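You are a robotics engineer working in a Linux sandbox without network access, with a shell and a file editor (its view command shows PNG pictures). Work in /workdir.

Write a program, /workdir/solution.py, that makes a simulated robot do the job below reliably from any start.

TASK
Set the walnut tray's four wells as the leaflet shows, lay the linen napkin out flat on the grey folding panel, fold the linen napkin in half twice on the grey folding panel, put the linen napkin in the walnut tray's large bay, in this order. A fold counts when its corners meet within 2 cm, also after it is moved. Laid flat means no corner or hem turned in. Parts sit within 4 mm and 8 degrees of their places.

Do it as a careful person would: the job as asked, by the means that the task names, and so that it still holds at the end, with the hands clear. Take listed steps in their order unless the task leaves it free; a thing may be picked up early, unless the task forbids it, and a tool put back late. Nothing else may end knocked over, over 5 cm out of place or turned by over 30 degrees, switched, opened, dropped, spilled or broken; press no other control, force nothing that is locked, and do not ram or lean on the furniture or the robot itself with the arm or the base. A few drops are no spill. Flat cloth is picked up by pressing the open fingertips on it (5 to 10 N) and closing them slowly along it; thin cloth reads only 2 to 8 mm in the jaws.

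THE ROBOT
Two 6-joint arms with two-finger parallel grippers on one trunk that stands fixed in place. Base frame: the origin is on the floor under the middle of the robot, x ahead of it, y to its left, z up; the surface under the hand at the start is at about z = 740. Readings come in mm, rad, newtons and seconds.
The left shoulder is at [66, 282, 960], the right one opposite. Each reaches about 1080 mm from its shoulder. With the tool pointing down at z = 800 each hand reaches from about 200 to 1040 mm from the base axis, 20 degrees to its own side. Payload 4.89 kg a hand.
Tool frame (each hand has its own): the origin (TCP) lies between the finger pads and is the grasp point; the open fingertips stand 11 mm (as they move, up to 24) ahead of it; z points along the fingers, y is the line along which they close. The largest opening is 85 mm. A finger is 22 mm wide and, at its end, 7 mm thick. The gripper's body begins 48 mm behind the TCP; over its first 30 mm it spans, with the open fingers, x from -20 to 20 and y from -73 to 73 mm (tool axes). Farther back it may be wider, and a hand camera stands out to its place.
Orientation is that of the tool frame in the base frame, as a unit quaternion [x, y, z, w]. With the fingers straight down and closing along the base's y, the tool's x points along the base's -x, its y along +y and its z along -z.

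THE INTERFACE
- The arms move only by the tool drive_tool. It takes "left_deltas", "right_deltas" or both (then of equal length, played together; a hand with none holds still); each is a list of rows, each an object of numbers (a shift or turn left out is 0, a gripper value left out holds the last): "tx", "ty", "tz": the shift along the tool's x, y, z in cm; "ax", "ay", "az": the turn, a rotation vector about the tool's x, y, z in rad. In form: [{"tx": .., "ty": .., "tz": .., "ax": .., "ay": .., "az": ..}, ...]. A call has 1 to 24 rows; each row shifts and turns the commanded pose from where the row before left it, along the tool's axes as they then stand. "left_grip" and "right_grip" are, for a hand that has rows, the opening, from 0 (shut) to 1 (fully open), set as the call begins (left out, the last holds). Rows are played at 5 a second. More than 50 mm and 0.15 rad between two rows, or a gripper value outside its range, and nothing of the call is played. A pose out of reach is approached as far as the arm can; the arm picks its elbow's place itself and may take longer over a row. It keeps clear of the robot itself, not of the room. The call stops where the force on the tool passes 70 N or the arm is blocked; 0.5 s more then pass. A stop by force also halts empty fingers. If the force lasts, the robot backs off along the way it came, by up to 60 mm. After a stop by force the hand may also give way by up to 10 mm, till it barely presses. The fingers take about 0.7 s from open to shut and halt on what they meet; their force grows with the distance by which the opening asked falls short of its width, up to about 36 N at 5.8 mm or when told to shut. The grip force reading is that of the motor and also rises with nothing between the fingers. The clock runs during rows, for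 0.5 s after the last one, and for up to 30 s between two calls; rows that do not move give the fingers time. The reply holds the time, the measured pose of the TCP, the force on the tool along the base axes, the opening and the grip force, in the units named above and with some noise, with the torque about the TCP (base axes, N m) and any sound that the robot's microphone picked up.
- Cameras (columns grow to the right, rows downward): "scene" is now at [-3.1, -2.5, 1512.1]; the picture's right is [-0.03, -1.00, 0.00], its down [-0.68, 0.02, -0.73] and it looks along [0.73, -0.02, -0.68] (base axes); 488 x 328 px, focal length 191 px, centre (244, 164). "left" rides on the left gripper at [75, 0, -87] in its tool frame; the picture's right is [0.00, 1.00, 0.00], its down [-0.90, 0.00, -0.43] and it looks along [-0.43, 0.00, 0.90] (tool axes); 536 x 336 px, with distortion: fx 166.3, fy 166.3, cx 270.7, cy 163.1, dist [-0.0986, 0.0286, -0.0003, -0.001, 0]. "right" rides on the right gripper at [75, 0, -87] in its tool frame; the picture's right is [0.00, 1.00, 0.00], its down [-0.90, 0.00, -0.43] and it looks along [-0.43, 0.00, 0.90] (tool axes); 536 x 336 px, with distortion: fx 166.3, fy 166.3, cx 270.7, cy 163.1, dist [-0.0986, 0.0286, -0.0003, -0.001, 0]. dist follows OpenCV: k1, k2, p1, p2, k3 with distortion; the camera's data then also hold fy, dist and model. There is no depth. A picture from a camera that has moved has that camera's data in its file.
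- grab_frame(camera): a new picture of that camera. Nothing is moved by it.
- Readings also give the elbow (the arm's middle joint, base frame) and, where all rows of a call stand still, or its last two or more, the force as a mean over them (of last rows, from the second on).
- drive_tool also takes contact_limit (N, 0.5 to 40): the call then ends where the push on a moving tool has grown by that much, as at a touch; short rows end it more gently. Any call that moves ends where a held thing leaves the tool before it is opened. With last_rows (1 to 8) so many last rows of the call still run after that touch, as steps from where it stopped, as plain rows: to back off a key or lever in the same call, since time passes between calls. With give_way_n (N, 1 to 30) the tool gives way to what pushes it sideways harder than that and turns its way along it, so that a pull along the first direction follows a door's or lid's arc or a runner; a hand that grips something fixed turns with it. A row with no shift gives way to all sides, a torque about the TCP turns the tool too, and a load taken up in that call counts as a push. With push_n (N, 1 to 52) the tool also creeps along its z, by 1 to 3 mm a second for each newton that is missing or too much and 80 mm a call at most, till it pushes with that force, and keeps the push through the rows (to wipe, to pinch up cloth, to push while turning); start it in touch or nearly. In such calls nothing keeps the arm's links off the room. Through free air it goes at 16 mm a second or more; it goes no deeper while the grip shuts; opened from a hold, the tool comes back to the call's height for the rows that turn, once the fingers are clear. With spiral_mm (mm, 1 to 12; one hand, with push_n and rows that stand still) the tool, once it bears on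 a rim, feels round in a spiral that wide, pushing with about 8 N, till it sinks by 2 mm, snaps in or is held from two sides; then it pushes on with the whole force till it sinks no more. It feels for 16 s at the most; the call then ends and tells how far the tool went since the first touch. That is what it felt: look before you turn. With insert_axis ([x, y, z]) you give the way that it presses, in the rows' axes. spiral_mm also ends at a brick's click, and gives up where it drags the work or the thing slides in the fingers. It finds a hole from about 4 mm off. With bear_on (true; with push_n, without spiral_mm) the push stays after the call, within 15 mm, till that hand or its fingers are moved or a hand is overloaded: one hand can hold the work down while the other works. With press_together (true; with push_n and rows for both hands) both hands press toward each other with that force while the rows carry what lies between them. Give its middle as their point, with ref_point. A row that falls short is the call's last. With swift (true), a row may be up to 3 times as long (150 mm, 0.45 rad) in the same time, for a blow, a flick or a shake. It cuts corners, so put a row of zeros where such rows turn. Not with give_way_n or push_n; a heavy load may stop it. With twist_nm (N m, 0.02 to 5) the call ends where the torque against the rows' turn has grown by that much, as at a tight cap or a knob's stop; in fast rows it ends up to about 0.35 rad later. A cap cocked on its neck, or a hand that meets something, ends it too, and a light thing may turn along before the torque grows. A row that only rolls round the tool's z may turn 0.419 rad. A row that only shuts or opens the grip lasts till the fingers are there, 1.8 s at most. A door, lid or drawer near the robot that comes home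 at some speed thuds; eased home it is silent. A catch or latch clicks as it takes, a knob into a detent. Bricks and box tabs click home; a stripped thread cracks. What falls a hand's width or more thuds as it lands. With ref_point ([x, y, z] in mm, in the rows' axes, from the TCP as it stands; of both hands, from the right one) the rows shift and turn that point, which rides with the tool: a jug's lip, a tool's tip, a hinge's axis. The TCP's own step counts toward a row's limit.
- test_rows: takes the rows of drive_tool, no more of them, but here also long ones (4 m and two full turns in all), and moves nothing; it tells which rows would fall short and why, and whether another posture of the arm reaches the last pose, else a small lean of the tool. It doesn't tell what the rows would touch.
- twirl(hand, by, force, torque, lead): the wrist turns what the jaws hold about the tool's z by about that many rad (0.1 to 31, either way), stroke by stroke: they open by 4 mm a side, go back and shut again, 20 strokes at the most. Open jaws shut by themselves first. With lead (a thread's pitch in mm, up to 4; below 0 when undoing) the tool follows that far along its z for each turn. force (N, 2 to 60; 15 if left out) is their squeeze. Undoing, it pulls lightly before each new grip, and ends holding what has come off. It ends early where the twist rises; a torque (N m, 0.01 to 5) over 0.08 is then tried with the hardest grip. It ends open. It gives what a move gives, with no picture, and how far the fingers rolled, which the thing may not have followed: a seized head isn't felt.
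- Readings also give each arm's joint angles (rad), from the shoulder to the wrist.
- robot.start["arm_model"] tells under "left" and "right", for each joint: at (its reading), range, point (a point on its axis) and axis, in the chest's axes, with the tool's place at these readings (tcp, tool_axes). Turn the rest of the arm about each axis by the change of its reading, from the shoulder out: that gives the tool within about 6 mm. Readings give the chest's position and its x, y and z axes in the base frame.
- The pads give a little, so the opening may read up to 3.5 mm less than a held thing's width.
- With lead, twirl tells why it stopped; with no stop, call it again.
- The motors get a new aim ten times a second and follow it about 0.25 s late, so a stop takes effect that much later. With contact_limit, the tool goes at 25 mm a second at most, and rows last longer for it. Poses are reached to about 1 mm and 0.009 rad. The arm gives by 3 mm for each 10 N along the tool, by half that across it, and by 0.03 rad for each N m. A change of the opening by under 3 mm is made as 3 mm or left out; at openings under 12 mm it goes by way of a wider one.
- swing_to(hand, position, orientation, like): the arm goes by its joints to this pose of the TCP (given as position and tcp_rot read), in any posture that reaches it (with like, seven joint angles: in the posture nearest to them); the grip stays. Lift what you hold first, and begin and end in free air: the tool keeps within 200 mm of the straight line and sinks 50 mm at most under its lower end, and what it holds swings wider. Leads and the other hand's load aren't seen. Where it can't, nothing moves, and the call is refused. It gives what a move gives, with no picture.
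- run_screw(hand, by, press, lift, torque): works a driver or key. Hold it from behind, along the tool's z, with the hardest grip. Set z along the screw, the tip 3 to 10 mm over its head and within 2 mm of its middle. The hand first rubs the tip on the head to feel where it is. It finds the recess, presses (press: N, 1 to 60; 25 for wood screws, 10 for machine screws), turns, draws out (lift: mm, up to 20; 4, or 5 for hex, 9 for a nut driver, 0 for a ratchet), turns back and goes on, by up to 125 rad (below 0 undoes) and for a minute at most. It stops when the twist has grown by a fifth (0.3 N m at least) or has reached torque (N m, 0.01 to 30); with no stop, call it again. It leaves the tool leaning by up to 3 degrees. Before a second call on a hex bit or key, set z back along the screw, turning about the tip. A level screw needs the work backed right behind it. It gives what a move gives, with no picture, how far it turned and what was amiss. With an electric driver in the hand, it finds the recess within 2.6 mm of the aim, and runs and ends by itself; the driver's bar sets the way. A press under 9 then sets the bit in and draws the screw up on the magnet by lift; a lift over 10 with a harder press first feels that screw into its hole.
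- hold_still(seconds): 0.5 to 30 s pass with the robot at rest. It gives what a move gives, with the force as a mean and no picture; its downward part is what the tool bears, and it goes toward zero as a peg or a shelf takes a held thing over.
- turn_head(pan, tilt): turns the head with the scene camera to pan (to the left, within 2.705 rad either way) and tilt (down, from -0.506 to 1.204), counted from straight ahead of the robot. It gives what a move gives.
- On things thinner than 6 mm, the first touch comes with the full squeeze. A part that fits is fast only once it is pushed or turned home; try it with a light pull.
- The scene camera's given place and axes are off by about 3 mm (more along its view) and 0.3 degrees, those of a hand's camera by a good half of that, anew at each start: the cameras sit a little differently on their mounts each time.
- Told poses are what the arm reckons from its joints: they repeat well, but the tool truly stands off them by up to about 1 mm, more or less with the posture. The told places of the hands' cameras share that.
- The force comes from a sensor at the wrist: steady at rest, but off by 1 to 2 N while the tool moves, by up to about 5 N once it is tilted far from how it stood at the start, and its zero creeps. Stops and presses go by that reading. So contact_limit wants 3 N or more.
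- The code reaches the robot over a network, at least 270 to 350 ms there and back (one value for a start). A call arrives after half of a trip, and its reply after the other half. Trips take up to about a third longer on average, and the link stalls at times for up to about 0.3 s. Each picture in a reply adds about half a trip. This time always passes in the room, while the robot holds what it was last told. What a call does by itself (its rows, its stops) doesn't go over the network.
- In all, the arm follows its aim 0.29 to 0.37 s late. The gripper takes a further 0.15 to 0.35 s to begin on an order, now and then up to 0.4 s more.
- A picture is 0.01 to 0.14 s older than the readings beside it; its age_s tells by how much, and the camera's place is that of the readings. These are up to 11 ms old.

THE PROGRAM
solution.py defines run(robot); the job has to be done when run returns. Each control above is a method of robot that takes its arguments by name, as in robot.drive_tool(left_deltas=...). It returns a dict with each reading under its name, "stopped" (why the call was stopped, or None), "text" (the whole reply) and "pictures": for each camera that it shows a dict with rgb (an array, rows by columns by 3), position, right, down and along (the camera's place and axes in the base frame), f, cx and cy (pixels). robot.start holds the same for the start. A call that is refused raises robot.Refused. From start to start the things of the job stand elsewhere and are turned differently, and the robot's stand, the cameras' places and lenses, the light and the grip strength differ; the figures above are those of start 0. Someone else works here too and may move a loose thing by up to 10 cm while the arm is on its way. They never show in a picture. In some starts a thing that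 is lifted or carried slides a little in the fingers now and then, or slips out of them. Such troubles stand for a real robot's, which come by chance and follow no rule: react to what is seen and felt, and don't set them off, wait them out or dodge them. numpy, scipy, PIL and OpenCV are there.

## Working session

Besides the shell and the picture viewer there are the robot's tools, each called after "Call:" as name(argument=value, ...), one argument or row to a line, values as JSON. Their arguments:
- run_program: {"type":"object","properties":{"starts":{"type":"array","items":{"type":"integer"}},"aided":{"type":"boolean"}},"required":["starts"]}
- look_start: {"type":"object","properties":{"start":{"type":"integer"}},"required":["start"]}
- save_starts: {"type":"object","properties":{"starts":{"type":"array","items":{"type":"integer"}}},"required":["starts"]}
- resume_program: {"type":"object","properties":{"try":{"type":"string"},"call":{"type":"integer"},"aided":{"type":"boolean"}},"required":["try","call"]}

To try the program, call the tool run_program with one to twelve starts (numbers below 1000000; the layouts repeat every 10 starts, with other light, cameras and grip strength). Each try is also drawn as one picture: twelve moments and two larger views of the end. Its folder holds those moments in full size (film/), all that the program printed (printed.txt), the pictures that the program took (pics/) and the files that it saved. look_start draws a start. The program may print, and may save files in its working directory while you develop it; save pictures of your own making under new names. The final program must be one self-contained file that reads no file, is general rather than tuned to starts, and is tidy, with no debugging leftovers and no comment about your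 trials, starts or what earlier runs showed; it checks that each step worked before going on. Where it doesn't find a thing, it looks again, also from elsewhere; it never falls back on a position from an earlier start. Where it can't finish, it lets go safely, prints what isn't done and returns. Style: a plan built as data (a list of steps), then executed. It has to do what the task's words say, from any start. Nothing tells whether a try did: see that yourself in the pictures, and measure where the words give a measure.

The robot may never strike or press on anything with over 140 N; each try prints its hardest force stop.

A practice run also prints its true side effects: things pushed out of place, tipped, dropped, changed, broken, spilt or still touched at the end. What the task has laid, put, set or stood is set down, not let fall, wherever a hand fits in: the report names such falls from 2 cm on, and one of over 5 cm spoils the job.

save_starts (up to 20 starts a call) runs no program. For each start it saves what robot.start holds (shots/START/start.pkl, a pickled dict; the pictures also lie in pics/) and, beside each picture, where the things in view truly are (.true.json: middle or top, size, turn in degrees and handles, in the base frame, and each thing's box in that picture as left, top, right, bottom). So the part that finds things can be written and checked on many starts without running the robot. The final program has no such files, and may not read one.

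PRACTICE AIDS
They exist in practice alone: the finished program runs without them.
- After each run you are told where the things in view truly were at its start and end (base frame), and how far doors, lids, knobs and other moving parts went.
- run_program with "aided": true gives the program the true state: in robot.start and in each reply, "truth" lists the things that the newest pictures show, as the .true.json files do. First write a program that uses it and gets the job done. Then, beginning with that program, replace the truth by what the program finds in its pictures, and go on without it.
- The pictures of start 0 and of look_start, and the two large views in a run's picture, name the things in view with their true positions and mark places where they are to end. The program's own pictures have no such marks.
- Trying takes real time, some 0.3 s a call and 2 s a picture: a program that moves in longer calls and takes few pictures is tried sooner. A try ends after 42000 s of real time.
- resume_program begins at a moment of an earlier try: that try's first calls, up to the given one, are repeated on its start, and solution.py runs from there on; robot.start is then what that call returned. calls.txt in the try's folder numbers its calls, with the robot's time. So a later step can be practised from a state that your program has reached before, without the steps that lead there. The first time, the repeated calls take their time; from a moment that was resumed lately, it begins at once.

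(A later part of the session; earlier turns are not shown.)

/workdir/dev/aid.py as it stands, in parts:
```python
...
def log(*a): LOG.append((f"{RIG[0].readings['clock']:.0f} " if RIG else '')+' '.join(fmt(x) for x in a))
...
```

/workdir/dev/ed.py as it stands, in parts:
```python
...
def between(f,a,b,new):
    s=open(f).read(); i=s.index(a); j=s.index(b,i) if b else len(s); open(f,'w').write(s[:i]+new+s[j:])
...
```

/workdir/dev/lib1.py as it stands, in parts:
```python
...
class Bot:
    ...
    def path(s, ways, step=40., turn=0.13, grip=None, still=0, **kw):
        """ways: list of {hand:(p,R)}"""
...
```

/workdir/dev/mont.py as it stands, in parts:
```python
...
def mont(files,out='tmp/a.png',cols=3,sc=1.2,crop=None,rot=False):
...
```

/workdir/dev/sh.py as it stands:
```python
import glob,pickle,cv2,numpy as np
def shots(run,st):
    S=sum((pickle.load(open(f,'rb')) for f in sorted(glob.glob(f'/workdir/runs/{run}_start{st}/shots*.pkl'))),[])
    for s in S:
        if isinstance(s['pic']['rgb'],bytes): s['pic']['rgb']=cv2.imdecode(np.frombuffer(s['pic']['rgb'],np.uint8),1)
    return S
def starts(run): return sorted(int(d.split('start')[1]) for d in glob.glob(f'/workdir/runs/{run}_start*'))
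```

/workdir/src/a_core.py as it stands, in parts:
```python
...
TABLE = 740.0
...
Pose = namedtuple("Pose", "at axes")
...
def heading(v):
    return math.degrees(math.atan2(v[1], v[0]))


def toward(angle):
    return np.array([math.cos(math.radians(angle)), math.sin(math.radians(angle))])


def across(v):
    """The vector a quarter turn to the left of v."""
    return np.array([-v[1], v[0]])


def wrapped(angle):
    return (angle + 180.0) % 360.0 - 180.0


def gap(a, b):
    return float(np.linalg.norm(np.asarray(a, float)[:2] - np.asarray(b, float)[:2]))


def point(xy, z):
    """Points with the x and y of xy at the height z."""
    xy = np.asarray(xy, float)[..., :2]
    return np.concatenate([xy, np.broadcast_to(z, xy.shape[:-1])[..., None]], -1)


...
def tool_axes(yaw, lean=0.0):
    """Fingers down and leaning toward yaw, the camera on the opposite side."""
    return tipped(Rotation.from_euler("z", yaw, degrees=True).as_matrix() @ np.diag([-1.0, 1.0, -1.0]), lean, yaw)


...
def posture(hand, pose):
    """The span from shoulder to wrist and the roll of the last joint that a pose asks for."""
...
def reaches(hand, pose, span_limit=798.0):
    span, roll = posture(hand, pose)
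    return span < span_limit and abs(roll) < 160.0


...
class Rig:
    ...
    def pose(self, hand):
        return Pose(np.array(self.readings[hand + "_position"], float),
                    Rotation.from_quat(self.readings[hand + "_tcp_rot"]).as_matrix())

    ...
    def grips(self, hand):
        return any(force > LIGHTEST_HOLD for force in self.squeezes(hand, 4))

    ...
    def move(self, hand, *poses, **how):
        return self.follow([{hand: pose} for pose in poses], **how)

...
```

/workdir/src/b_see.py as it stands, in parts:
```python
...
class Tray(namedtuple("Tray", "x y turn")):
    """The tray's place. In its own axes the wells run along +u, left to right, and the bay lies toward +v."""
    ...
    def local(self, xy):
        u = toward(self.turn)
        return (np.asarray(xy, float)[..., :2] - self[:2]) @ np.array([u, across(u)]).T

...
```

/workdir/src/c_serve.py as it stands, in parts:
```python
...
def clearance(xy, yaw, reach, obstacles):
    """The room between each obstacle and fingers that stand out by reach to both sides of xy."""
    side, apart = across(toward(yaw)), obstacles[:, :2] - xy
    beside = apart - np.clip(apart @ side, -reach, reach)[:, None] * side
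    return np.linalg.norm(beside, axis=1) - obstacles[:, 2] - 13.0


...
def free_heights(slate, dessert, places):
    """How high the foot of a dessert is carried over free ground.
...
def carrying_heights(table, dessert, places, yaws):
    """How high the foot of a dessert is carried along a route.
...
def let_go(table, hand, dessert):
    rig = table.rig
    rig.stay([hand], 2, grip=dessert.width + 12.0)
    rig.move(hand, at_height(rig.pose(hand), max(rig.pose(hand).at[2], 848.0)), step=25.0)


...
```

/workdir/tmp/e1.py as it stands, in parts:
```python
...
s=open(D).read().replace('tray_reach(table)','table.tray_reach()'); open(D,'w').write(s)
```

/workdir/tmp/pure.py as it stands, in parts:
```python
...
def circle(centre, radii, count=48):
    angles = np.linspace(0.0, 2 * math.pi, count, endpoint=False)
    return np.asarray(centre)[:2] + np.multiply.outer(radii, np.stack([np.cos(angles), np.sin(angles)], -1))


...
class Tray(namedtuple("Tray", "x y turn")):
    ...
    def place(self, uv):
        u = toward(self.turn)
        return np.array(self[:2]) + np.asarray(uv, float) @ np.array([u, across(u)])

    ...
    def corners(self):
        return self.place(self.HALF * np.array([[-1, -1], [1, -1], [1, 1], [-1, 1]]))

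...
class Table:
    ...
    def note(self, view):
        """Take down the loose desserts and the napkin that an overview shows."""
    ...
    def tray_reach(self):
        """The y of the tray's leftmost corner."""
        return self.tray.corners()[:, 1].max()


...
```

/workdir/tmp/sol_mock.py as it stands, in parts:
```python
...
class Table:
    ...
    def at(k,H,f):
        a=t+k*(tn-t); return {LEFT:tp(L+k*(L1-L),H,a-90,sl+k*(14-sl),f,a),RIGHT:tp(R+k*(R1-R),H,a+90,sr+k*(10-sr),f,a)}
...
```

```bash
cd /workdir && grep -n "sight right flut -> None" runs/062_start785/log.txt | head -1; awk '/sight right flut -> None/{exit} {print}' runs/062_start785/log.txt | tail -32 | cut -c1-150; for d in runs/062_start*; do echo "== $d $(grep -c 'carry False' $d/log.txt) $(grep -c 'left the tool' $d/log.txt)"; done
```

```text
178:589 sight right flut -> None
      z 17 17 17 17 17 17 17 17 17 17 17 17 17 17 17 17 17 22 37 37
486 carry True 39.9 0.4
486    pic#43 right to_well
      z -1 -1 -1 -1 -1
488 carry True 39.7 0.9
497 set_down -> 0.4
498    pic#44 right look_into_well
498 look_into_well flut -> (4.5 (1.8 1.1))
501    pic#45 right pick_up
511       try (39.3 1.5) 39.3 (0.7 0.7 0.8)
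512 pick_up right flut -> (right flut 32.8 -15.4 0) (85.3 0.2 39.3 1.0)
519    pic#46 right look_into_well
519 look_into_well flut -> (3.2 (-0.5 1.2))
521    pic#47 right pick_up
531       try (39.7 0.7) 39.7 (0.3 0.7 0.8)
532 pick_up right flut -> (right flut 32.2 -15.5 0) (85.3 0.0 39.7 0.5)
539    pic#48 right look_into_well
539 look_into_well flut -> (3.0 (-0.2 0.9))
539 CAKEZ 767.0
541    pic#49 right sight
541 sight right flut -> ((811.8 -490.1) 749.0 True)
543    pic#50 right pick_up
553       try (39.7 0.3) 39.7 (0.7 0.5 0.6)
556 pick_up right flut -> (right flut 32.2 -15.6 0) (85.3 0.1 39.7 0.6)
      z 30 30 30 30 30 30 15 10 10 10 10 10 10 10 10 10 10 10 10 10 10 10 10
562 carry True 39.3 0.0
570 set_down -> -0.2
572    pic#51 right sight
579    pic#52 left overviews
582    pic#53 right overviews
586    pic#54 left overviews
589    pic#55 right overviews
== runs/062_start647 0 1
== runs/062_start659 0 0
== runs/062_start695 0 0
== runs/062_start697 0 1
== runs/062_start701 1 1
== runs/062_start703 0 0
== runs/062_start760 0 0
== runs/062_start769 0 0
== runs/062_start774 0 2
== runs/062_start781 0 0
== runs/062_start784 0 1
== runs/062_start785 0 0
```

```bash
cd /workdir && sed -n 1,215p src/b_see.py
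```

```text
# ---------------------------------------------------------------- seeing

class Colours:
    """Sampled colours as brightness and as log ratios of red and of blue to green."""

    def __init__(self, rgb):
        red, green, blue = np.moveaxis(np.maximum(np.nan_to_num(rgb), 0.0) + 4.0, -1, 0)
        self.seen = np.isfinite(rgb[..., 0])
        self.light, self.glow = (red + green + blue) / 3.0, red - blue
        self.red, self.blue = np.log(red / green), np.log(blue / green)
        self.warmth, self.hue = self.red - self.blue, self.red + 0.5 * self.blue
        self.neutral = self.seen & (abs(self.red) < 0.17) & (abs(self.blue) < 0.2)
        self.table = (self.red < -0.15) & (self.blue > 0.15)
        self.wood = (self.red > 0.12) & (self.blue < 0.03) & (self.blue > -0.45)
        self.orange = (self.red > 0.12) & (self.blue < -0.3)
        self.linen = self.orange & (self.blue < -1.35 * self.red)
        self.green = (self.red < -0.07) & (self.blue < -0.28)
        self.pink = (self.red > 0.28) & (self.blue > 0.08)


def sample(view, points):
    """The picture's colours at points of the room, NaN outside the picture."""
    pixels = view.pixels(points).astype(np.float32)
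    grid = pixels.reshape(-1, pixels.shape[-2], 2)
    rgb = cv2.remap(view.rgb, grid[..., 0], grid[..., 1], cv2.INTER_LINEAR,
                    borderMode=cv2.BORDER_CONSTANT, borderValue=(np.nan,) * 3)
    return rgb.reshape(*pixels.shape[:-1], 3)


class Chart(Colours):
    """A picture redrawn as seen from straight above, true to scale at the height z."""

    def __init__(self, view, low, high, z, cell):
        self.low, self.cell = np.array(low, float), cell
        self.xy = np.stack(np.meshgrid(np.arange(low[0], high[0], cell), np.arange(low[1], high[1], cell),
                                       indexing="ij"), -1)
        super().__init__(sample(view, point(self.xy, z)))

    def ring_mean(self, values, inner, outer):
        """The mean of values over a ring round every cell."""
        half = int(outer / self.cell) + 1
        radius = np.hypot(*np.mgrid[-half:half + 1, -half:half + 1]) * self.cell
        ring = ((radius >= inner) & (radius <= outer)).astype(np.float32)
        return cv2.filter2D(values.astype(np.float32), -1, ring / ring.sum(), borderType=cv2.BORDER_CONSTANT)

    def all_round(self, values, radius, count=16):
        """The values at that distance from every cell, one layer for each direction."""
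        return np.array([ndimage.shift(values, step / self.cell, order=1, mode="nearest")
                         for step in circle((0.0, 0.0), radius, count)])

    def largest(self, mask, speck):
        """The largest patch of a mask with its holes filled, ignoring whatever is narrower than speck."""
        size = max(int(speck / self.cell), 1)
        labels, count = ndimage.label(ndimage.binary_opening(mask, np.ones((size, size))))
        if not count:
            return np.zeros_like(mask)
        return ndimage.binary_fill_holes(labels == 1 + np.argmax(np.bincount(labels.ravel())[1:]))

    def area(self, mask):
        return mask.sum() * self.cell ** 2


WORKTOP = (520.0, -860.0), (1060.0, 600.0)


def circle(centre, radii, count=48):
    angles = np.linspace(0.0, 2 * math.pi, count, endpoint=False)
    return np.asarray(centre)[:2] + np.multiply.outer(radii, np.stack([np.cos(angles), np.sin(angles)], -1))


def best_near(cost, start, steps):
    """The minimum of cost near start, for first steps of the given sizes."""
    start = np.asarray(start, float)
    simplex = np.vstack([start, start + np.diag(steps)])
    return optimize.minimize(cost, start, method="Nelder-Mead",
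                             options={"initial_simplex": simplex, "xatol": 0.03, "fatol": 1e-4}).x


def tumbler_likeness(chart):
    inside, rim, outside = (chart.all_round(chart.light, radius) + 1.0 for radius in (18.0, 26.0, 33.0))
    hollow, edged = (np.clip(8.0 * (1.0 - darker / rim), -0.5, 1.0).mean(axis=0) for darker in (inside, outside))
    plain = np.clip(5.0 * chart.ring_mean(chart.neutral, 0, 27) - 3.5, 0.0, 1.0)
    return np.maximum(hollow, 0.0) ** 2 * np.clip(edged / 0.7, 0.0, 1.0) * plain


def mousse_likeness(chart):
    berry = np.minimum(chart.ring_mean(chart.red > 0.35, 0, 11) / 0.2, 1.0)
    cream = chart.neutral & (chart.light > 0.75 * ndimage.maximum_filter(chart.light, int(50 / chart.cell)))
    rim = np.clip(chart.ring_mean(cream, 13, 19) - 0.4 * chart.ring_mean(cream, 24, 30), 0.0, 1.0)
    return 1.2 * berry * rim ** 2


def cake_likeness(chart):
    top = chart.ring_mean(chart.light, 3, 11) + 1.0
    crust = np.clip(4.0 * (top - chart.ring_mean(chart.light, 15, 19)) / top, 0.0, 1.0)
    crust *= np.clip(chart.ring_mean(chart.red > 0.15, 11, 17) / 0.85, 0.0, 1.0) ** 3
    crust *= np.clip(2.2 - 4.0 * chart.ring_mean(chart.linen, 11, 17), 0.0, 1.0)
    return crust * (chart.ring_mean(chart.orange, 0, 11) - 2.0 * chart.ring_mean(chart.orange, 24, 32))


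def macaron_likeness(colour):
    def likeness(chart):
        shell = getattr(chart, colour)
        return chart.ring_mean(shell, 0, 21) - 0.5 * chart.ring_mean(shell, 24, 30)
    return likeness


# grips: ever narrower openings, tried till it is held with the force hold; tips: the fingertips' height over its foot;
# play: how far off the middle it can stand in its well; face and rings: the height and radii of what shows its middle
Dessert = namedtuple("Dessert", "name width height grips hold tips play face rings likeness")
CAKE_GRIPS = 39.2, 39.2, 39.2, 39.0, 39.0, 38.8, 38.8, 38.6, 38.4, 38.2
MACARON_GRIPS = tuple(np.arange(43.8, 42.1, -0.2))
TUMBLER = Dessert("espresso tumbler", 56.0, 56.0, (50.0,), 10.0, 24.0, 2.6, 56.0, (20.0, 30.0), tumbler_likeness)
MOUSSE = Dessert("mousse glass", 46.0, 52.0, (40.0,), 10.0, 18.0, 2.4, 41.0, (15.0, 24.0), mousse_likeness)
CAKE = Dessert("fluted cake", 40.0, 41.0, CAKE_GRIPS, 0.55, 10.0, 3.2, 38.0, (4.0, 19.0), cake_likeness)
PISTACHIO = Dessert("pistachio macaron", 44.0, 23.0, MACARON_GRIPS, 1.3, 7.0, 2.8, 18.0, (18.0, 24.0),
                    macaron_likeness("green"))
RASPBERRY = PISTACHIO._replace(name="raspberry macaron", likeness=macaron_likeness("pink"))
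DESSERTS = TUMBLER, MOUSSE, CAKE, PISTACHIO, RASPBERRY


def spot(view, dessert, foot=TABLE + 2.5, near=None, within=150.0):
    """Where a dessert stands upright in the picture, or None."""
    box = WORKTOP if near is None else (near[:2] - within - 40.0, near[:2] + within + 40.0)
    chart = Chart(view, *box, foot + dessert.face, 2.0 if near is None else 1.5)
    likeness = dessert.likeness(chart) * (chart.ring_mean(chart.seen, 0, 24) > 0.9)
    if near is not None:
        away = np.linalg.norm(chart.xy - near[:2], axis=-1)
        likeness = np.where((likeness > 0.5) & (away < within), likeness + 0.002 * (within - away), 0.0)
    best = np.unravel_index(np.argmax(likeness), likeness.shape)
    return chart.xy[best] if likeness[best] > 0.5 else None


def middle(view, dessert, guess, foot):
    """The point near guess round which the dessert, seen from above, looks alike on all sides.

    The cake's glaze glints, so only its hue counts.
    """
    radii = np.arange(*dessert.rings, 0.7)

    def unevenness(xy):
        rgb = np.nan_to_num(sample(view, point(circle(xy, radii), foot + dessert.face)))
        looks = 100.0 * Colours(rgb).hue if dessert is CAKE else rgb
        return np.abs(looks - np.median(looks, axis=1, keepdims=True)).mean()
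    start = min((guess + np.array(step) for step in itertools.product((-2.0, 0.0, 2.0), repeat=2)), key=unevenness)
    return best_near(unevenness, start, (1.0, 1.0))


def cake_slant(view, top, foot):
    """Which way and how much the cake leans. Seen from above, its dark flank shows wider on the other side."""
    hue = Colours(sample(view, point(circle(top, np.arange(15.0, 26.0, 0.5)), foot + CAKE.face))).hue
    flank = np.clip((hue - np.median(hue[-1])) / 0.08 - 0.3, 0.0, 1.0).sum(axis=0)
    return 0.1 * (view.origin[:2] - top) - (flank[:, None] * circle((0.0, 0.0), 1.0)).mean(axis=0)


def slate_share(view, xy, dessert, panel):
    """How much of the ground round a dessert, seen from above, is the slate."""
    above = view.origin[2] - TABLE
    ring = circle(xy, dessert.width / 2 * above / (above - dessert.height) + 5.0)
    ground = Colours(sample(view, point(ring, TABLE + 2.5)))
    return np.mean(~ground.table & (ring[:, 1] > panel[1][1] + 4.0) & (ring[:, 0] > panel[0][0] - 30.0))


class Tray(namedtuple("Tray", "x y turn")):
    """The tray's place. In its own axes the wells run along +u, left to right, and the bay lies toward +v."""

    HALF = np.array([128.0, 154.0])
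    BAY_FROM, BAY_MIDDLE, BAY_HALF = -80.0, (0.0, 38.0), (118.0, 106.0)
    FLOOR, BOARD, RIM = TABLE + 7.0, TABLE + 11.0, TABLE + 17.0
    WELLS = np.array([[-93.5, -117.5], [-29.0, -117.5], [32.5, -117.5], [93.5, -117.5]])
    WELL_RADII = 21.7, 22.7, 22.9, 24.2

    def place(self, uv):
        u = toward(self.turn)
        return np.array(self[:2]) + np.asarray(uv, float) @ np.array([u, across(u)])

    def local(self, xy):
        u = toward(self.turn)
        return (np.asarray(xy, float)[..., :2] - self[:2]) @ np.array([u, across(u)]).T

    def corners(self):
        return self.place(self.HALF * np.array([[-1, -1], [1, -1], [1, 1], [-1, 1]]))

    def shifts(self, reach, step):
        """The tray at the places of a grid round this one."""
        steps = np.arange(-reach, reach + step / 2, step)
        return [Tray(self.x + dx, self.y + dy, self.turn) for dx, dy in itertools.product(steps, repeat=2)]

    def _beside_outline(self, view, width):
        """The picture's colours that far inside and outside the tray's outline."""
        share = np.linspace(-0.95, 0.95, 50)
        normals = np.repeat([[1.0, 0.0], [-1.0, 0.0], [0.0, 1.0], [0.0, -1.0]], len(share), axis=0)
        edge = (normals + np.tile(share, 4)[:, None] * abs(normals[:, ::-1])) * self.HALF
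        wall_shows = np.sum((self.local(view.origin) - edge) * normals, -1) > 0.0
        z = np.where(wall_shows, TABLE, np.where(edge[:, 1] > self.BAY_FROM, self.RIM, self.BOARD))
        return [Colours(sample(view, point(self.place(edge + side * normals), z))) for side in (-width, width)]

    def shows_in(self, view):
        """Whether the picture shows the tray at this place."""
        inner, outer = self._beside_outline(view, 7.0)
        agreeing, against = np.sum(inner.wood & outer.seen & ~outer.wood), np.sum(outer.wood | inner.table)
        return agreeing > max(20, 2.4 * against)

    def outline_fit(self, view, width=1.5):
        """How well the tray's outline parts wood from ground in the picture."""
        inner, outer = self._beside_outline(view, width)
        step = np.clip(inner.warmth, -0.3, 0.4) - np.clip(outer.warmth, -0.3, 0.4)
        usable = inner.seen & outer.seen & ~(inner.neutral & outer.neutral & (inner.light + outer.light < 150.0))
        return np.sum(step * usable) / max(usable.sum(), 60)

    def wells_fit(self, view, wells=range(4), width=0.8):
        """How well the rims of these wells show in the picture."""
        total = 0.0
```

```bash
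cd /workdir && python3 -c "
import sys; sys.path.insert(0,'dev')
from sh import *; from mont import mont
S=shots('062',785)
mont([np.ascontiguousarray(S[i]['pic']['rgb'][...,::-1]) for i in (49,51,56,61)],cols=2,sc=1.3)
"
```

```text
(no output)
```

View /workdir/tmp/a.png

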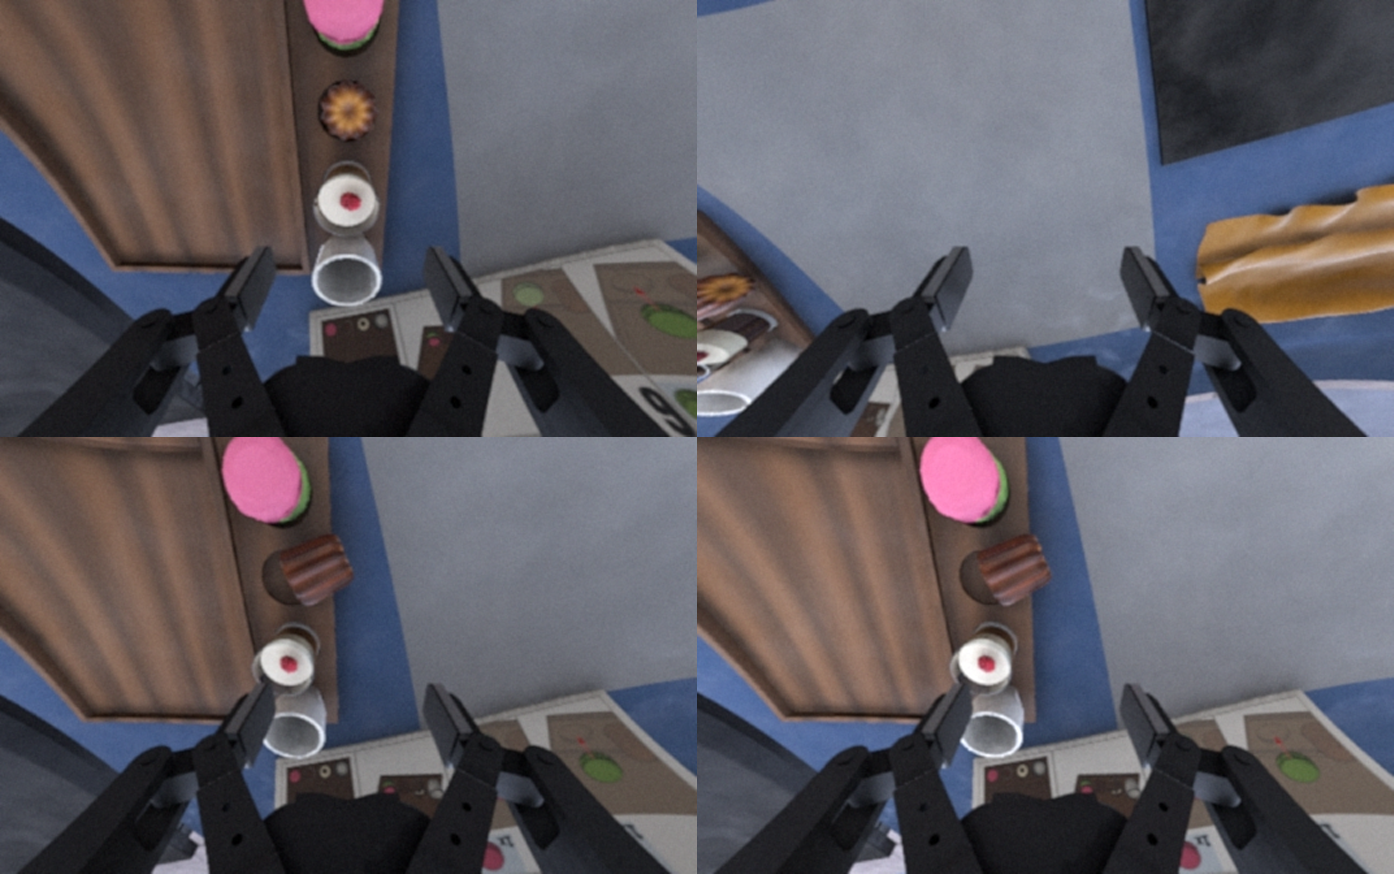

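```bash
cd /workdir && cat > dev/t80.py <<'E'
import glob,re,numpy as np,collections
rows=[]
for f in sorted(glob.glob('runs/062_start*/log.txt')):
    L=open(f).read().split('\n'); tries=[]; cur=None
    for l in L:
        m=re.match(r'\d+ +try \(([\d.]+) ([-\d.]+)\) ([\d.]+) \((.*)\)',l)
        if m: tries.append((float(m[2]),float(m[3]),[float(x) for x in m[4].split()]))
        m=re.match(r'\d+ pick_up \w+ (\w+) -> (\S+)',l)
        if m:
            cur=dict(st=f[14:17],d=m[1],ok=m[2]!='None',tries=tries,carry=[]); rows.append(cur); tries=[]
        m=re.match(r'\d+ carry (\w+) ([\d.]+) ([-\d.]+)',l)
        if m: cur['carry'].append(float(m[3]))
for d in ('flut','pist','rasp'):
    R=[r for r in rows if r['d']==d and r['tries']]
    print(d,len(R),'ntries',sorted(collections.Counter(len(r['tries']) for r in R).items()))
    fin=np.array([np.mean(r['tries'][-1][2]) for r in R]); print(' final mean pct',np.percentile(fin,[0,10,50,90,100]).round(2))
    sp=[(r['st'],len(r['tries']),t[0]) for r in R for t in r['tries'] if t[0]>4]; print(' spikes',sp)
    c=np.array([x for r in R for x in r['carry']]); print(' carry',len(c),np.percentile(c,[0,2,5,10,25,50,90]).round(2))
    print(' low',[(r['st'],round(np.mean(r['tries'][-1][2]),2),r['carry']) for r in R if r['carry'] and min(r['carry'])<0.25])
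E
python3 dev/t80.py; grep -h CAKEZ runs/062_start*/log.txt | awk '{print $3}' | sort | uniq -c; grep -c "sight right flut -> None" runs/062_start*/log.txt
```

```text
flut 164 ntries [(1, 140), (2, 17), (3, 2), (4, 4), (5, 1)]
 final mean pct [0.57 0.63 0.83 1.12 1.47]
 spikes []
 carry 228 [0.   0.05 0.1  0.2  0.5  0.8  1.2 ]
 low [('647', np.float64(0.57), [0.2]), ('695', np.float64(0.67), [0.6, 0.1]), ('695', np.float64(0.83), [0.0, 0.1]), ('695', np.float64(0.93), [0.0]), ('695', np.float64(0.73), [0.4, 0.1]), ('697', np.float64(0.83), [0.3, 0.1]), ('703', np.float64(1.0), [0.2, 0.8]), ('760', np.float64(0.77), [0.1]), ('760', np.float64(0.6), [0.1]), ('760', np.float64(0.77), [0.1, 0.6]), ('769', np.float64(0.77), [0.2]), ('769', np.float64(0.97), [0.0, 0.0]), ('774', np.float64(0.7), [0.2, 0.4]), ('774', np.float64(0.67), [0.1]), ('774', np.float64(0.57), [0.2]), ('774', np.float64(0.9), [0.7, 0.2]), ('774', np.float64(0.73), [0.1]), ('774', np.float64(0.8), [0.9, 0.2]), ('784', np.float64(0.63), [0.1, 0.5]), ('784', np.float64(0.57), [0.2]), ('784', np.float64(0.6), [0.1, 0.7]), ('784', np.float64(0.67), [0.2, 0.1]), ('785', np.float64(0.77), [0.7, 0.2]), ('785', np.float64(0.6), [0.0])]
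pist 19 ntries [(2, 6), (3, 1), (4, 5), (5, 2), (7, 4), (8, 1)]
 final mean pct [1.37 1.46 1.9  2.74 3.07]
 spikes []
 carry 30 [0.6  0.89 1.19 1.39 1.8  2.   2.61]
 low []
rasp 18 ntries [(2, 1), (3, 4), (4, 1), (5, 4), (6, 4), (7, 4)]
 final mean pct [1.3  1.55 2.18 2.74 3.2 ]
 spikes []
 carry 29 [1.2  1.31 1.4  1.4  1.6  2.   2.7 ]
 low []
     62 767.0
runs/062_start647/log.txt:0
runs/062_start659/log.txt:0
runs/062_start695/log.txt:2
runs/062_start697/log.txt:0
runs/062_start701/log.txt:0
runs/062_start703/log.txt:0
runs/062_start760/log.txt:0
runs/062_start769/log.txt:1
runs/062_start774/log.txt:1
runs/062_start781/log.txt:0
runs/062_start784/log.txt:0
runs/062_start785/log.txt:14
```

```bash
cd /workdir && cat dev/w7.py dev/w1.py dev/build.sh dev/pure.sh dev/ed.py | cut -c1-200; cat src/e_main.py
```

```text
_sq=Rig.squeezes
def _s(self,hand,count):
    o=[self.opening(hand),self.squeeze(hand)]; v=[]
    for f in _sq(self,hand,count):
        v.append(f)
        if count==3 and len(v)==3: log('      try',o,self.opening(hand),v)
        yield f
Rig.squeezes=_s
_mv=Rig.move
def _m(self,hand,*poses,**how):
    if how.get('step')==32.0: LOG.append('      z '+' '.join(f'{p.at[2]-self.pose(hand).at[2]:.0f}' for p in poses))
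    return _mv(self,hand,*poses,**how)
Rig.move=_m
def again(table):
    for k in range(6):
        table.served.remove(CAKE); yaw,lean=well_approach(table.tray,CAKE,2)
        seen=sight(table,RIGHT,CAKE,yaw) if lean==0 else None
        seen=Sighting(table.places[CAKE],Tray.FLOOR,False)
        held=pick_up(table,RIGHT,CAKE,seen,yaw,lean,True)
        if held: to_panel(table,held)
        serve(table,CAKE,2); log('CAKEZ',TRUTH['fluted cake']['centre'][2])
PLAN[:]=PLAN[:7]+[('again',again,())]+PLAN[7:8]

def _ints(a): return str(np.round(np.array(a,float)).astype(int).tolist()).replace(' ','')
def _K(): return np.array(TRUTH['linen napkin']['own_corners']) if 'linen napkin' in TRUTH else None
def _true():
    K=_K()
    if K is None: return ''
    return f"T{_ints(K)} open {TRUTH['linen napkin']['lies_open']:.2f} top {TRUTH['linen napkin']['top_z']-740:.0f} d{_ints([np.linalg.norm(K[i]-K[j]) for i,j in((0,1),(1,2),(2,3),(3,0),(0,2),(1,3))])
def _peek(tag):
    if TRUTH:
        _take(RIG[0].robot.grab_frame(camera='scene').get('truth')); log(tag,_true())
_lan=look_at_napkin
def look_at_napkin(*a,**k):
    c=_lan(*a,**k); f=sys._getframe(1); n=f.f_code.co_name; SHOTS[-1]['tag']=n
    log(n,f.f_back.f_code.co_name,'hem' if 'hem' in n else 'tips',_ints([[*k.tip,heading(k.inward)] for k in c.near_corners()] if 'hem' in n else c.tips),*([] if 'hem' in n else ['cor',_ints(c.corners
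    if TRUTH: log('     ',_true())
    return c
def _checked(n):
    f=globals()[n]
    def w(*a,**k):
        r=f(*a,**k); log('CHECK',n,r); K=_K()
        if K is None or not FORCE or r: return r
        d=max(np.linalg.norm(K[0]-K[3]),np.linalg.norm(K[1]-K[2])) if n=='is_halved' else max(np.linalg.norm(p-q) for p in K for q in K)
        return d<45
    globals()[n]=w
FORCE=False
_checked('is_halved'); _checked('is_quartered')
def _after(n,peek=True):
    f=globals()[n]
    def w(*a,**k):
        r=f(*a,**k); g=RIG[0]; log(n,'->',r,(g.opening(LEFT),g.opening(RIGHT)))
        if peek: _peek('     ')
        return r
    globals()[n]=w
_after('scoop'); _after('far_corner'); _after('lies_flat',False); _after('lies_in_bay',False); _after('find_edge',False)
def _step(name,f):
    def w(table,*a):
        log('==',name); f(table,*a)
    return w
PLAN[:]=[(n,_step(n,f),a) for n,f,a in PLAN]
_st=slide_tray
def slide_tray(table,shift):
    def rel():
        if not TRUTH: return ''
        _take(RIG[0].robot.grab_frame(camera='scene').get('truth')); t=TRUTH['walnut tray']; T=Tray(*t['centre'][:2],t['yaw'])
        return fmt(T)+' '+' '.join(fmt(T.local(TRUTH[d.name]['centre'])-Tray.WELLS[w]) for d,w,_ in SETTING if d in table.served)+' '+_true()
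    log('before slide',shift,rel()); _st(table,shift); log('after slide',table.tray_slid_by,rel())
#!/bin/bash
# dev build: sources + logging wrappers (+ optional experiment file that redefines things)
cd /workdir; { cat src/a_core.py src/b_see.py src/c_serve.py; [ -f src/d_napkin.py ] && cat src/d_napkin.py; cat src/e_main.py dev/aid.py "$@" dev/wrap.py; } > solution.py; python3 -c "import solution
cd /workdir; cat src/a_core.py src/b_see.py src/c_serve.py src/d_napkin.py src/e_main.py > tmp/pure.py
def sub(f,old,new,count=1):
    s=open(f).read(); assert s.count(old)==count,(f,old[:60],s.count(old)); open(f,'w').write(s.replace(old,new))
def between(f,a,b,new):
    s=open(f).read(); i=s.index(a); j=s.index(b,i) if b else len(s); open(f,'w').write(s[:i]+new+s[j:])
A,B,C,D,M=['/workdir/src/'+n+'.py' for n in('a_core','b_see','c_serve','d_napkin','e_main')]


# ---------------------------------------------------------------- the plan

# Each dessert with its well and what it stands on. The wells count from the left for someone who has them in front of
# the bay, as on the leaflet.
SETTING = [(TUMBLER, 0, None), (MOUSSE, 1, None), (CAKE, 2, None), (PISTACHIO, 3, None), (RASPBERRY, 3, PISTACHIO)]

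PLAN = [
    ("look over the table", survey, ()),
    ("make room on the panel", make_room, ()),
    *((f"set the {dessert.name} in well {well + 1}", serve, (dessert, well, on)) for dessert, well, on in SETTING),
    ("look over the wells", look_over_wells, (SETTING,)),
    ("see that the panel is still clear", make_room, ()),
    ("lay the napkin out flat on the panel", lay_out, ()),
    ("fold the napkin in half", fold_once, ()),
    ("fold the napkin in half again", fold_again, ()),
    ("put the napkin in the large bay", put_in_bay, ()),
    ("put the tray back", put_tray_back, ()),
    ("look over the wells once more", look_over_wells, (SETTING,)),
]


def let_go_safely(rig):
    """Lower whatever the hands still hold, open them and take them clear."""
    holding = [hand for hand in HANDS if 0.5 < rig.opening(hand) < 60.0]
    if holding:
        rig.follow([{hand: at_height(rig.pose(hand), TABLE + 35.0) for hand in holding}], contact_limit=4.0)
        for hand in holding:
            rig.stay([hand], 2, grip=rig.opening(hand) + 15.0)
    rig.rest(*HANDS)


def run(robot):
    rig = Rig(robot)
    table = Table(rig)
    for number, (_, action, arguments) in enumerate(PLAN):
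        try:
            action(table, *arguments)
        except (Trouble, robot.Refused) as trouble:
            print(f"Stopped: {trouble}. Not done:", "; ".join(step[0] for step in PLAN[number:]))
            try:
                let_go_safely(rig)
            except (Trouble, robot.Refused) as further:
                print(f"The hands may not be clear: {further}")
            return
    rig.rest(*HANDS)
    print("All steps are done.")
```

```bash
cd /workdir && cp -r src tmp/src_062 && python3 - <<'E'
import sys; sys.path.insert(0,'dev')
from ed import *
between(C,'def carrying_heights(','def let_go(','''def passing_height(table, dessert, obstacles, xy, yaw):
    """How high the foot of a dessert has to be at xy to clear the tray and the obstacles, even if it slides a bit."""
    touched = ((clearance(xy, yaw, dessert.width / 2 + 12.0, obstacles) < 4.0)
               | (np.linalg.norm(obstacles[:, :2] - xy, axis=1) < obstacles[:, 2] + dessert.width / 2 + 7.0))
    over_tray = np.all(abs(table.tray.local(xy)) < Tray.HALF + 50.0)
    return np.max(obstacles[touched, 3] + 20.0, initial=Tray.RIM + 20.0 if over_tray else TABLE)


def cheapest_lanes(costs):
    """The lanes of a smooth, cheap way through costs[station, lane] that begins and ends in the middle lane."""
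    lanes = np.arange(costs.shape[1])
    swerve = np.subtract.outer(lanes, lanes) ** 2.0
    swerve[swerve > 16.0] = math.inf
    total, came_from = np.where(lanes == len(lanes) // 2, 0.0, math.inf), []
    for cost in costs[1:]:
        came_from.append(np.argmin(total + swerve, axis=1))
        total = np.min(total + swerve, axis=1) + cost
    way = [len(lanes) // 2]
    for before in reversed(came_from):
        way.append(before[way[-1]])
    return way[::-1]


def low_route(table, held, goal, yaw):
    """Poses that take a dessert to goal and turn it to yaw, round things rather than over them so that it stays low."""
    hand, dessert, start = held.hand, held.dessert, table.rig.pose(held.hand)

    def carrying(xy, foot, angle):
        return Pose(point(xy, foot + held.height), tool_axes(angle, held.lean))
    rolls = [posture(hand, pose)[1] for pose in (start, carrying(goal, TABLE, yaw))]
    turn = wrapped(yaw - held.yaw)
    turn -= 360.0 * round((turn - rolls[1] + rolls[0]) / 360.0)
    count = 2 + int(max(gap(start.at, goal) / 20.0, abs(turn) / 8.0))
    yaws, obstacles = np.linspace(held.yaw, held.yaw + turn, count), table.obstacles(beside=dessert)
    sideways = np.outer(np.linspace(-120.0, 120.0, 41), across(toward(heading(goal - start.at[:2]))))
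    places = np.linspace(start.at[:2], goal, count)[:, None] + sideways
    bounds = np.array([start.at[:2], goal, table.panel[0], table.panel[1] - (150.0, 0.0)])
    places = np.clip(places, bounds.min(axis=0), bounds.max(axis=0))
    heights, too_far = np.zeros((2, *places.shape[:2]))
    for cell in np.ndindex(heights.shape):
        heights[cell] = passing_height(table, dessert, obstacles, places[cell], yaws[cell[0]])
        too_far[cell] = not reaches(hand, carrying(places[cell], heights[cell], yaws[cell[0]]))
    way = range(count), cheapest_lanes(heights + ndimage.gaussian_filter1d(heights, 1.5, axis=1) + 1000.0 * too_far)
    heights = np.maximum(heights[way], free_heights(table.slate, dessert, places[way]))
    ramps = ndimage.maximum_filter1d(heights, 3) - 15.0 * abs(np.subtract.outer(range(count), range(count)))
    return list(map(carrying, places[way], ramps.max(axis=1), yaws))


def carry(table, held, goal, yaw):
    """Carry a dessert to goal, turning it to yaw. None if it is lost on the way."""
    rig, hand = table.rig, held.hand
    stop = rig.move(hand, *low_route(table, held, goal, yaw), step=32.0, holds=lambda: rig.grips(hand))
    table.places[held.dessert] = rig.pose(hand).at[:2]
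    return None if stop else held._replace(yaw=yaw)


''')
E
bash dev/pure.sh; python3 dev/names.py; cat dev/mock.py | head -60; ls shots | head -30; ls shots | wc -l
```

```text
unused ['run'] ['run']
table missing set()
rig missing set()
long []
"""kinematic mock: python3 dev/mock.py [layouts]; catches python errors, reach problems"""
import sys,pickle,json,glob,os,copy,numpy as np,runpy
from scipy.spatial.transform import Rotation as Rot
class Refused(Exception): pass
class Mock:
    Refused=Refused
    def __init__(s,n,G):
        s.G=G; s.start=pickle.load(open(f'/workdir/shots/{n}/start.pkl','rb'))
        s.T=json.load(open(glob.glob(f'/workdir/shots/{n}/pics/*scene*.true.json')[0]))['things']; s.start['truth']=s.T
        s.st={k:v for k,v in s.start.items() if k not in('pictures',)}; s.t=0; s.n=0; s.warn=set()
    def drive_tool(s,**a):
        json.dumps(a); s.n+=1; L=set()
        for h in('left','right'):
            if h+'_deltas' not in a: continue
            rows=a[h+'_deltas']; assert 1<=len(rows)<=24; L.add(len(rows))
            p=np.array(s.st[h+'_position']); R=Rot.from_quat(s.st[h+'_tcp_rot']).as_matrix()
            for r in rows:
                d=np.array([r.get(k,0) for k in('tx','ty','tz')])*10; w=np.array([r.get(k,0) for k in('ax','ay','az')])
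                assert np.linalg.norm(d)<=50.01 and np.linalg.norm(w)<=.1501,(d,w)
                p=p+R@d; R=R@Rot.from_rotvec(w).as_matrix()
                sp=s.G['posture'](h,s.G['Pose'](p,R))
                if (sp[0]>811 or abs(sp[1])>173) and s.n not in s.warn: s.warn.add(s.n); print('  !!reach call',s.n,h,np.round(p),np.round(sp))
            s.st[h+'_position']=list(p); s.st[h+'_tcp_rot']=list(Rot.from_matrix(R).as_quat())
            hd=s.__dict__.setdefault('held',{})
            if h in hd and a.get(h+'_grip',0)*85>hd[h]['size'][0]+4: hd.pop(h)
            if h in hd: hd[h]['centre'][:2]=[float(x) for x in p[:2]]; hd[h]['tilt']=0
            elif h+'_grip' in a and p[2]<830:
                for t in s.T:
                    if 'size' in t and 'centre' in t and t['size'][0]<60 and np.hypot(*(p[:2]-t['centre'][:2]))<10 and a[h+'_grip']*85<t['size'][0]: hd[h]=t
            if h+'_grip' in a: assert 0<=a[h+'_grip']<=1; s.st[h+'_opening']=max(a[h+'_grip']*85,2)
        assert len(L)==1; s.t+=L.pop()*.2+.85; s.st['clock']=s.t
        return dict(s.st)
    def grab_frame(s,camera):
        s.t+=.5; return dict(pictures={camera:s.start['pictures'][camera]},truth=copy.deepcopy(s.T),stopped=None)
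    def __getattr__(s,k): return lambda **a: dict(s.st)
if __name__=='__main__':
    D='/workdir/tmp/m_start'+os.environ.get('V','0'); os.makedirs(D,exist_ok=True); G=runpy.run_path(os.environ.get('S','/workdir/solution.py')); os.chdir(D)
    import io,contextlib
    for n in [int(x) for x in sys.argv[1:]] or range(10):
        m=Mock(n,G); f=io.StringIO()
        with contextlib.redirect_stdout(f): G['run'](m)
        print(n,'calls',m.n,'t',round(m.t),*[l for l in f.getvalue().split('\n') if 'Error' in l or 'line' in l or ('!!' in l and 'V' not in os.environ)][:4])
0
1
10
11
12
13
14
15
16
17
18
19
2
3
4
5
6
7
8
9
20
```

```bash
cd /workdir && cat tmp/src_062/{a_core,b_see,c_serve,d_napkin,e_main}.py > tmp/pure_062.py && cat > dev/t81.py <<'E'
import sys,runpy,numpy as np,cv2,time
sys.path.insert(0,'dev')
from sh import *; from mont import mont
N=runpy.run_path('tmp/pure.py'); O=runpy.run_path('tmp/pure_062.py')
class R:
    def __init__(s): s.p={}; s.routes=[]
    def pose(s,h): return s.p[h]
    def move(s,h,*p,**k): s.routes.append(p); s.p[h]=p[-1]
    def grips(s,h): return True
ims=[]
for st in range(774,784):
    S=shots('057',st); im=np.full((520,1200,3),255,np.uint8)
    px=lambda p:(int(450-p[1]),int(1070-p[0]))
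    out=[]
    for G,col in((O,(0,160,255)),(N,(255,0,0))):
        g=type('g',(),G); rig=R(); T=G['Table'](rig); V=[G['View'](s['pic']) for s in S[:3]]
        for v in V[:2]: T.note(v)
        T.panel=G['find_panel'](V); T.slate=G['find_slate'](V[0],T.panel); T.tray=G['find_tray'](V[2])
        lack=12+G['NAPKIN']+22-(T.panel[1][1]-T.tray_reach())
        if lack>8: T.tray=T.tray._replace(y=T.tray.y-lack)
        if G is O:
            for o in T.obstacles(): cv2.circle(im,px(o),int(o[2]),(0,0,0),1)
            for P in(T.tray.corners(),T.slate.reshape(-1,2)): cv2.polylines(im,[np.array([px(p) for p in P])],True,(120,120,120))
        hs=[]
        def go(held,xy,yaw):
            t=time.time(); r=G['carry'](T,held,xy,yaw); P=rig.routes[-1]; z=[p.at[2]-held.height-740 for p in P]
            for a,b,h in zip(P,P[1:],z): cv2.line(im,px(a.at),px(b.at),col,4 if h>38 else 1)
            hs.append(f"{held.dessert.name[:2]}{held.hand[0].upper()}:{sum(h>38 for h in z)}"+('!' if any(not G['reaches'](held.hand,p) for p in P) else '')); return r
        for d,w,on in G['SETTING']:
            if d not in T.places: hs.append('?'); continue
            for _ in range(2):
                yaw,lean=G['well_approach'](T.tray,d,w); xy=T.places[d]
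                direct=G['can_hold']('right',G['hold_pose'](d,xy+25*G['unit'](xy-G['SHOULDER']['right'][:2]),740,0,0))
                hand='right' if direct else 'left'; l=lean if direct else 0
                gy=G['roomiest_yaw'](T,hand,d,xy,l,yaw if direct else 0)
                if gy is None: l=0; gy=G['roomiest_yaw'](T,hand,d,xy,l,yaw)
                rig.p[hand]=G['hold_pose'](d,xy,740,gy,l); held=G['Held'](hand,d,rig.p[hand].at[2]-740,gy,l)
                if direct and l==lean:
                    W=T.tray.place(G['Tray'].WELLS[w]); side=G['across'](G['toward'](T.tray.turn))
                    ws=[q for q in(W+70*side,W-70*side) if G['can_hold']('right',G['hold_pose'](d,q,747,yaw,l))]
                    wi=min(ws,key=lambda q:G['gap'](q,xy),default=W)
                    go(go(held,wi,yaw),W,yaw); T.served.append(d); break
                go(held,G['free_spot'](T,hand,d),gy)
        print(st,' '.join(hs))
    ims.append(im)
mont(ims,cols=2,sc=.62)
E
time python3 dev/t81.py
```

```text
Traceback (most recent call last):
  File "/workdir/dev/t81.py", line 18, in <module>
    T.panel=G['find_panel'](V); T.slate=G['find_slate'](V[0],T.panel); T.tray=G['find_tray'](V[2])
            ~~~~~~~~~~~~~~~^^^
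  File "tmp/pure_062.py", line 555, in find_panel
    size = int(PANEL_SIZE / chart.cell)
                            ^^^^^
UnboundLocalError: cannot access local variable 'chart' where it is not associated with a value

real	0m0.317s
user	0m0.496s
sys	0m0.020s
```

View /workdir/tmp/a.png

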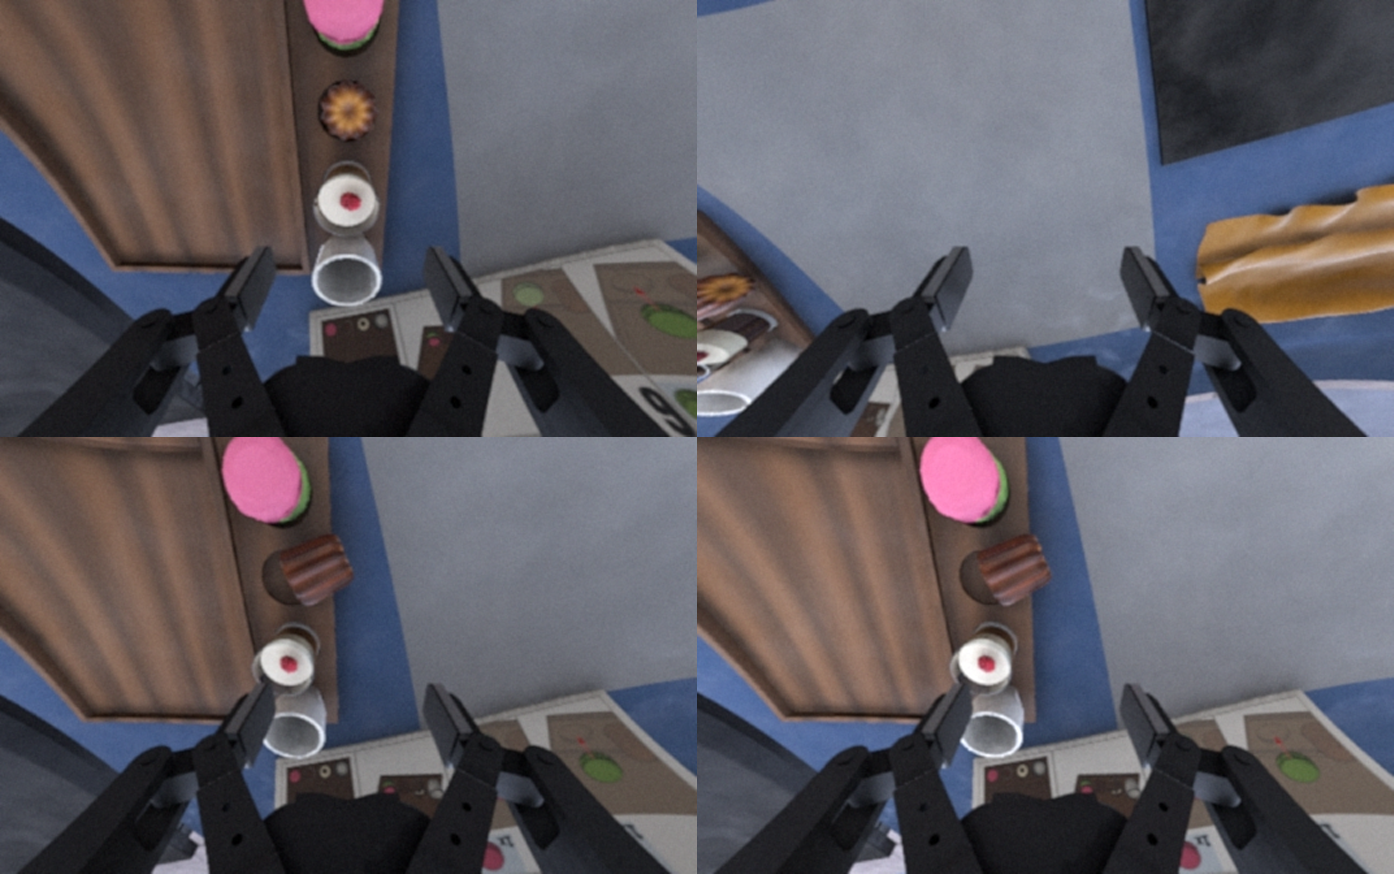

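```bash
cd /workdir && ls -d runs/0{49,50}_start*/shots0.pkl | sed 's/.*runs.//;s/.shots0.pkl//' | tr '\n' ' '; sed -i "s/for st in range(774,784):/for st in starts('049')[:10]:/; s/shots('057',st)/shots('049',st)/" dev/t81.py && time python3 dev/t81.py
```

```text
ls: cannot access 'runs/049_start*/shots0.pkl': No such file or directory
ls: cannot access 'runs/050_start*/shots0.pkl': No such file or directory
Traceback (most recent call last):
  File "/workdir/dev/t81.py", line 18, in <module>
    T.panel=G['find_panel'](V); T.slate=G['find_slate'](V[0],T.panel); T.tray=G['find_tray'](V[2])
            ~~~~~~~~~~~~~~~^^^
  File "tmp/pure_062.py", line 555, in find_panel
    size = int(PANEL_SIZE / chart.cell)
                            ^^^^^
UnboundLocalError: cannot access local variable 'chart' where it is not associated with a value

real	0m0.350s
user	0m0.515s
sys	0m0.040s
```

```bash
cd /workdir && ls -d runs/0[456]*_start*/shots0.pkl | sed 's/.*runs.//;s/.shots0.pkl//;s/_start/:/' | tr '\n' ' '; ls runs/057_start774/pics | head -8
```

```text
040:681 040:682 040:683 040:685 040:686 040:687 041:680 041:684 041:688 041:689 041:691 041:693 042:692 042:695 042:696 042:697 042:701 042:703 044:713 045:713 046:713 047:713 051:753 052:753 053:753 054:752 055:752 056:760 056:761 056:762 056:763 056:764 056:765 056:766 056:767 056:768 056:769 056:772 056:773 061:672 061:692 061:695 061:774 061:775 061:778 061:779 061:780 061:781 061:782 061:784 061:785 062:647 062:659 062:695 062:697 062:701 062:703 062:760 062:769 062:774 062:781 062:784 062:785 000_left.json
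000_left.png
000_right.json
000_right.png
000_scene.json
000_scene.png
003_left.json
003_left.png
```

```bash
cd /workdir && sed -i "s/'049'/'056'/g" dev/t81.py && time python3 dev/t81.py
```

```text
760 esL:0 esR:0 esR:0 moL:0 moR:0 moR:0 flL:0 flR:0 flR:0 piL:0 piR:0 piR:0 raL:0 raR:2 raR:5
760 esL:0 esR:0 esR:0 moL:0 moR:0 moR:0 flL:0 flR:0 flR:0 piL:0 piR:0 piR:0 raL:0 raR:2 raR:5
761 esL:0 esR:0 esR:0 moR:0 moR:0 flR:0 flR:0 piR:0 piR:0 raL:0 raR:2 raR:5
761 esL:0 esR:0 esR:0 moR:0 moR:0 flR:0 flR:0 piR:0 piR:0 raL:0 raR:2 raR:5
762 esL:8 esR:0 esR:0 moR:0 moR:0 flR:0 flR:0 piR:0 piR:0 raL:0 raR:2 raR:5
762 esL:6 esR:0 esR:0 moR:0 moR:0 flR:0 flR:0 piR:0 piR:0 raL:0 raR:2 raR:5
763 esR:0 esR:0 moL:8 moR:0 moR:0 flL:0 flR:0 flR:0 piL:0 piR:0 piR:0 raL:0 raR:2 raR:5
763 esR:0 esR:0 moL:6 moR:0 moR:0 flL:0 flR:0 flR:0 piL:0 piR:0 piR:0 raL:0 raR:2 raR:5
764 esL:8 esR:0 esR:0 moR:0 moR:0 flL:0 flR:0 flR:0 piR:0 piR:0 raL:0 raR:2 raR:5
764 esL:0 esR:0 esR:0 moR:0 moR:0 flL:0 flR:0 flR:0 piR:0 piR:0 raL:0 raR:2 raR:5
765 esL:0 esR:0 esR:0 moR:0 moR:0 flL:0 flR:0 flR:0 piL:2 piR:0 piR:0 raR:2 raR:5
765 esL:0 esR:0 esR:0 moR:0 moR:0 flL:0 flR:0 flR:0 piL:2 piR:0 piR:0 raR:2 raR:5Traceback (most recent call last):
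  File "/workdir/dev/t81.py", line 19, in <module>
    lack=12+G['NAPKIN']+22-(T.panel[1][1]-T.tray_reach())
                                          ~~~~~~~~~~~~^^
  File "tmp/pure_062.py", line 752, in tray_reach
    return self.tray.corners()[:, 1].max()
           ^^^^^^^^^^^^^^^^^
AttributeError: 'NoneType' object has no attribute 'corners'

real	0m33.552s
user	0m32.831s
sys	0m1.164s
```

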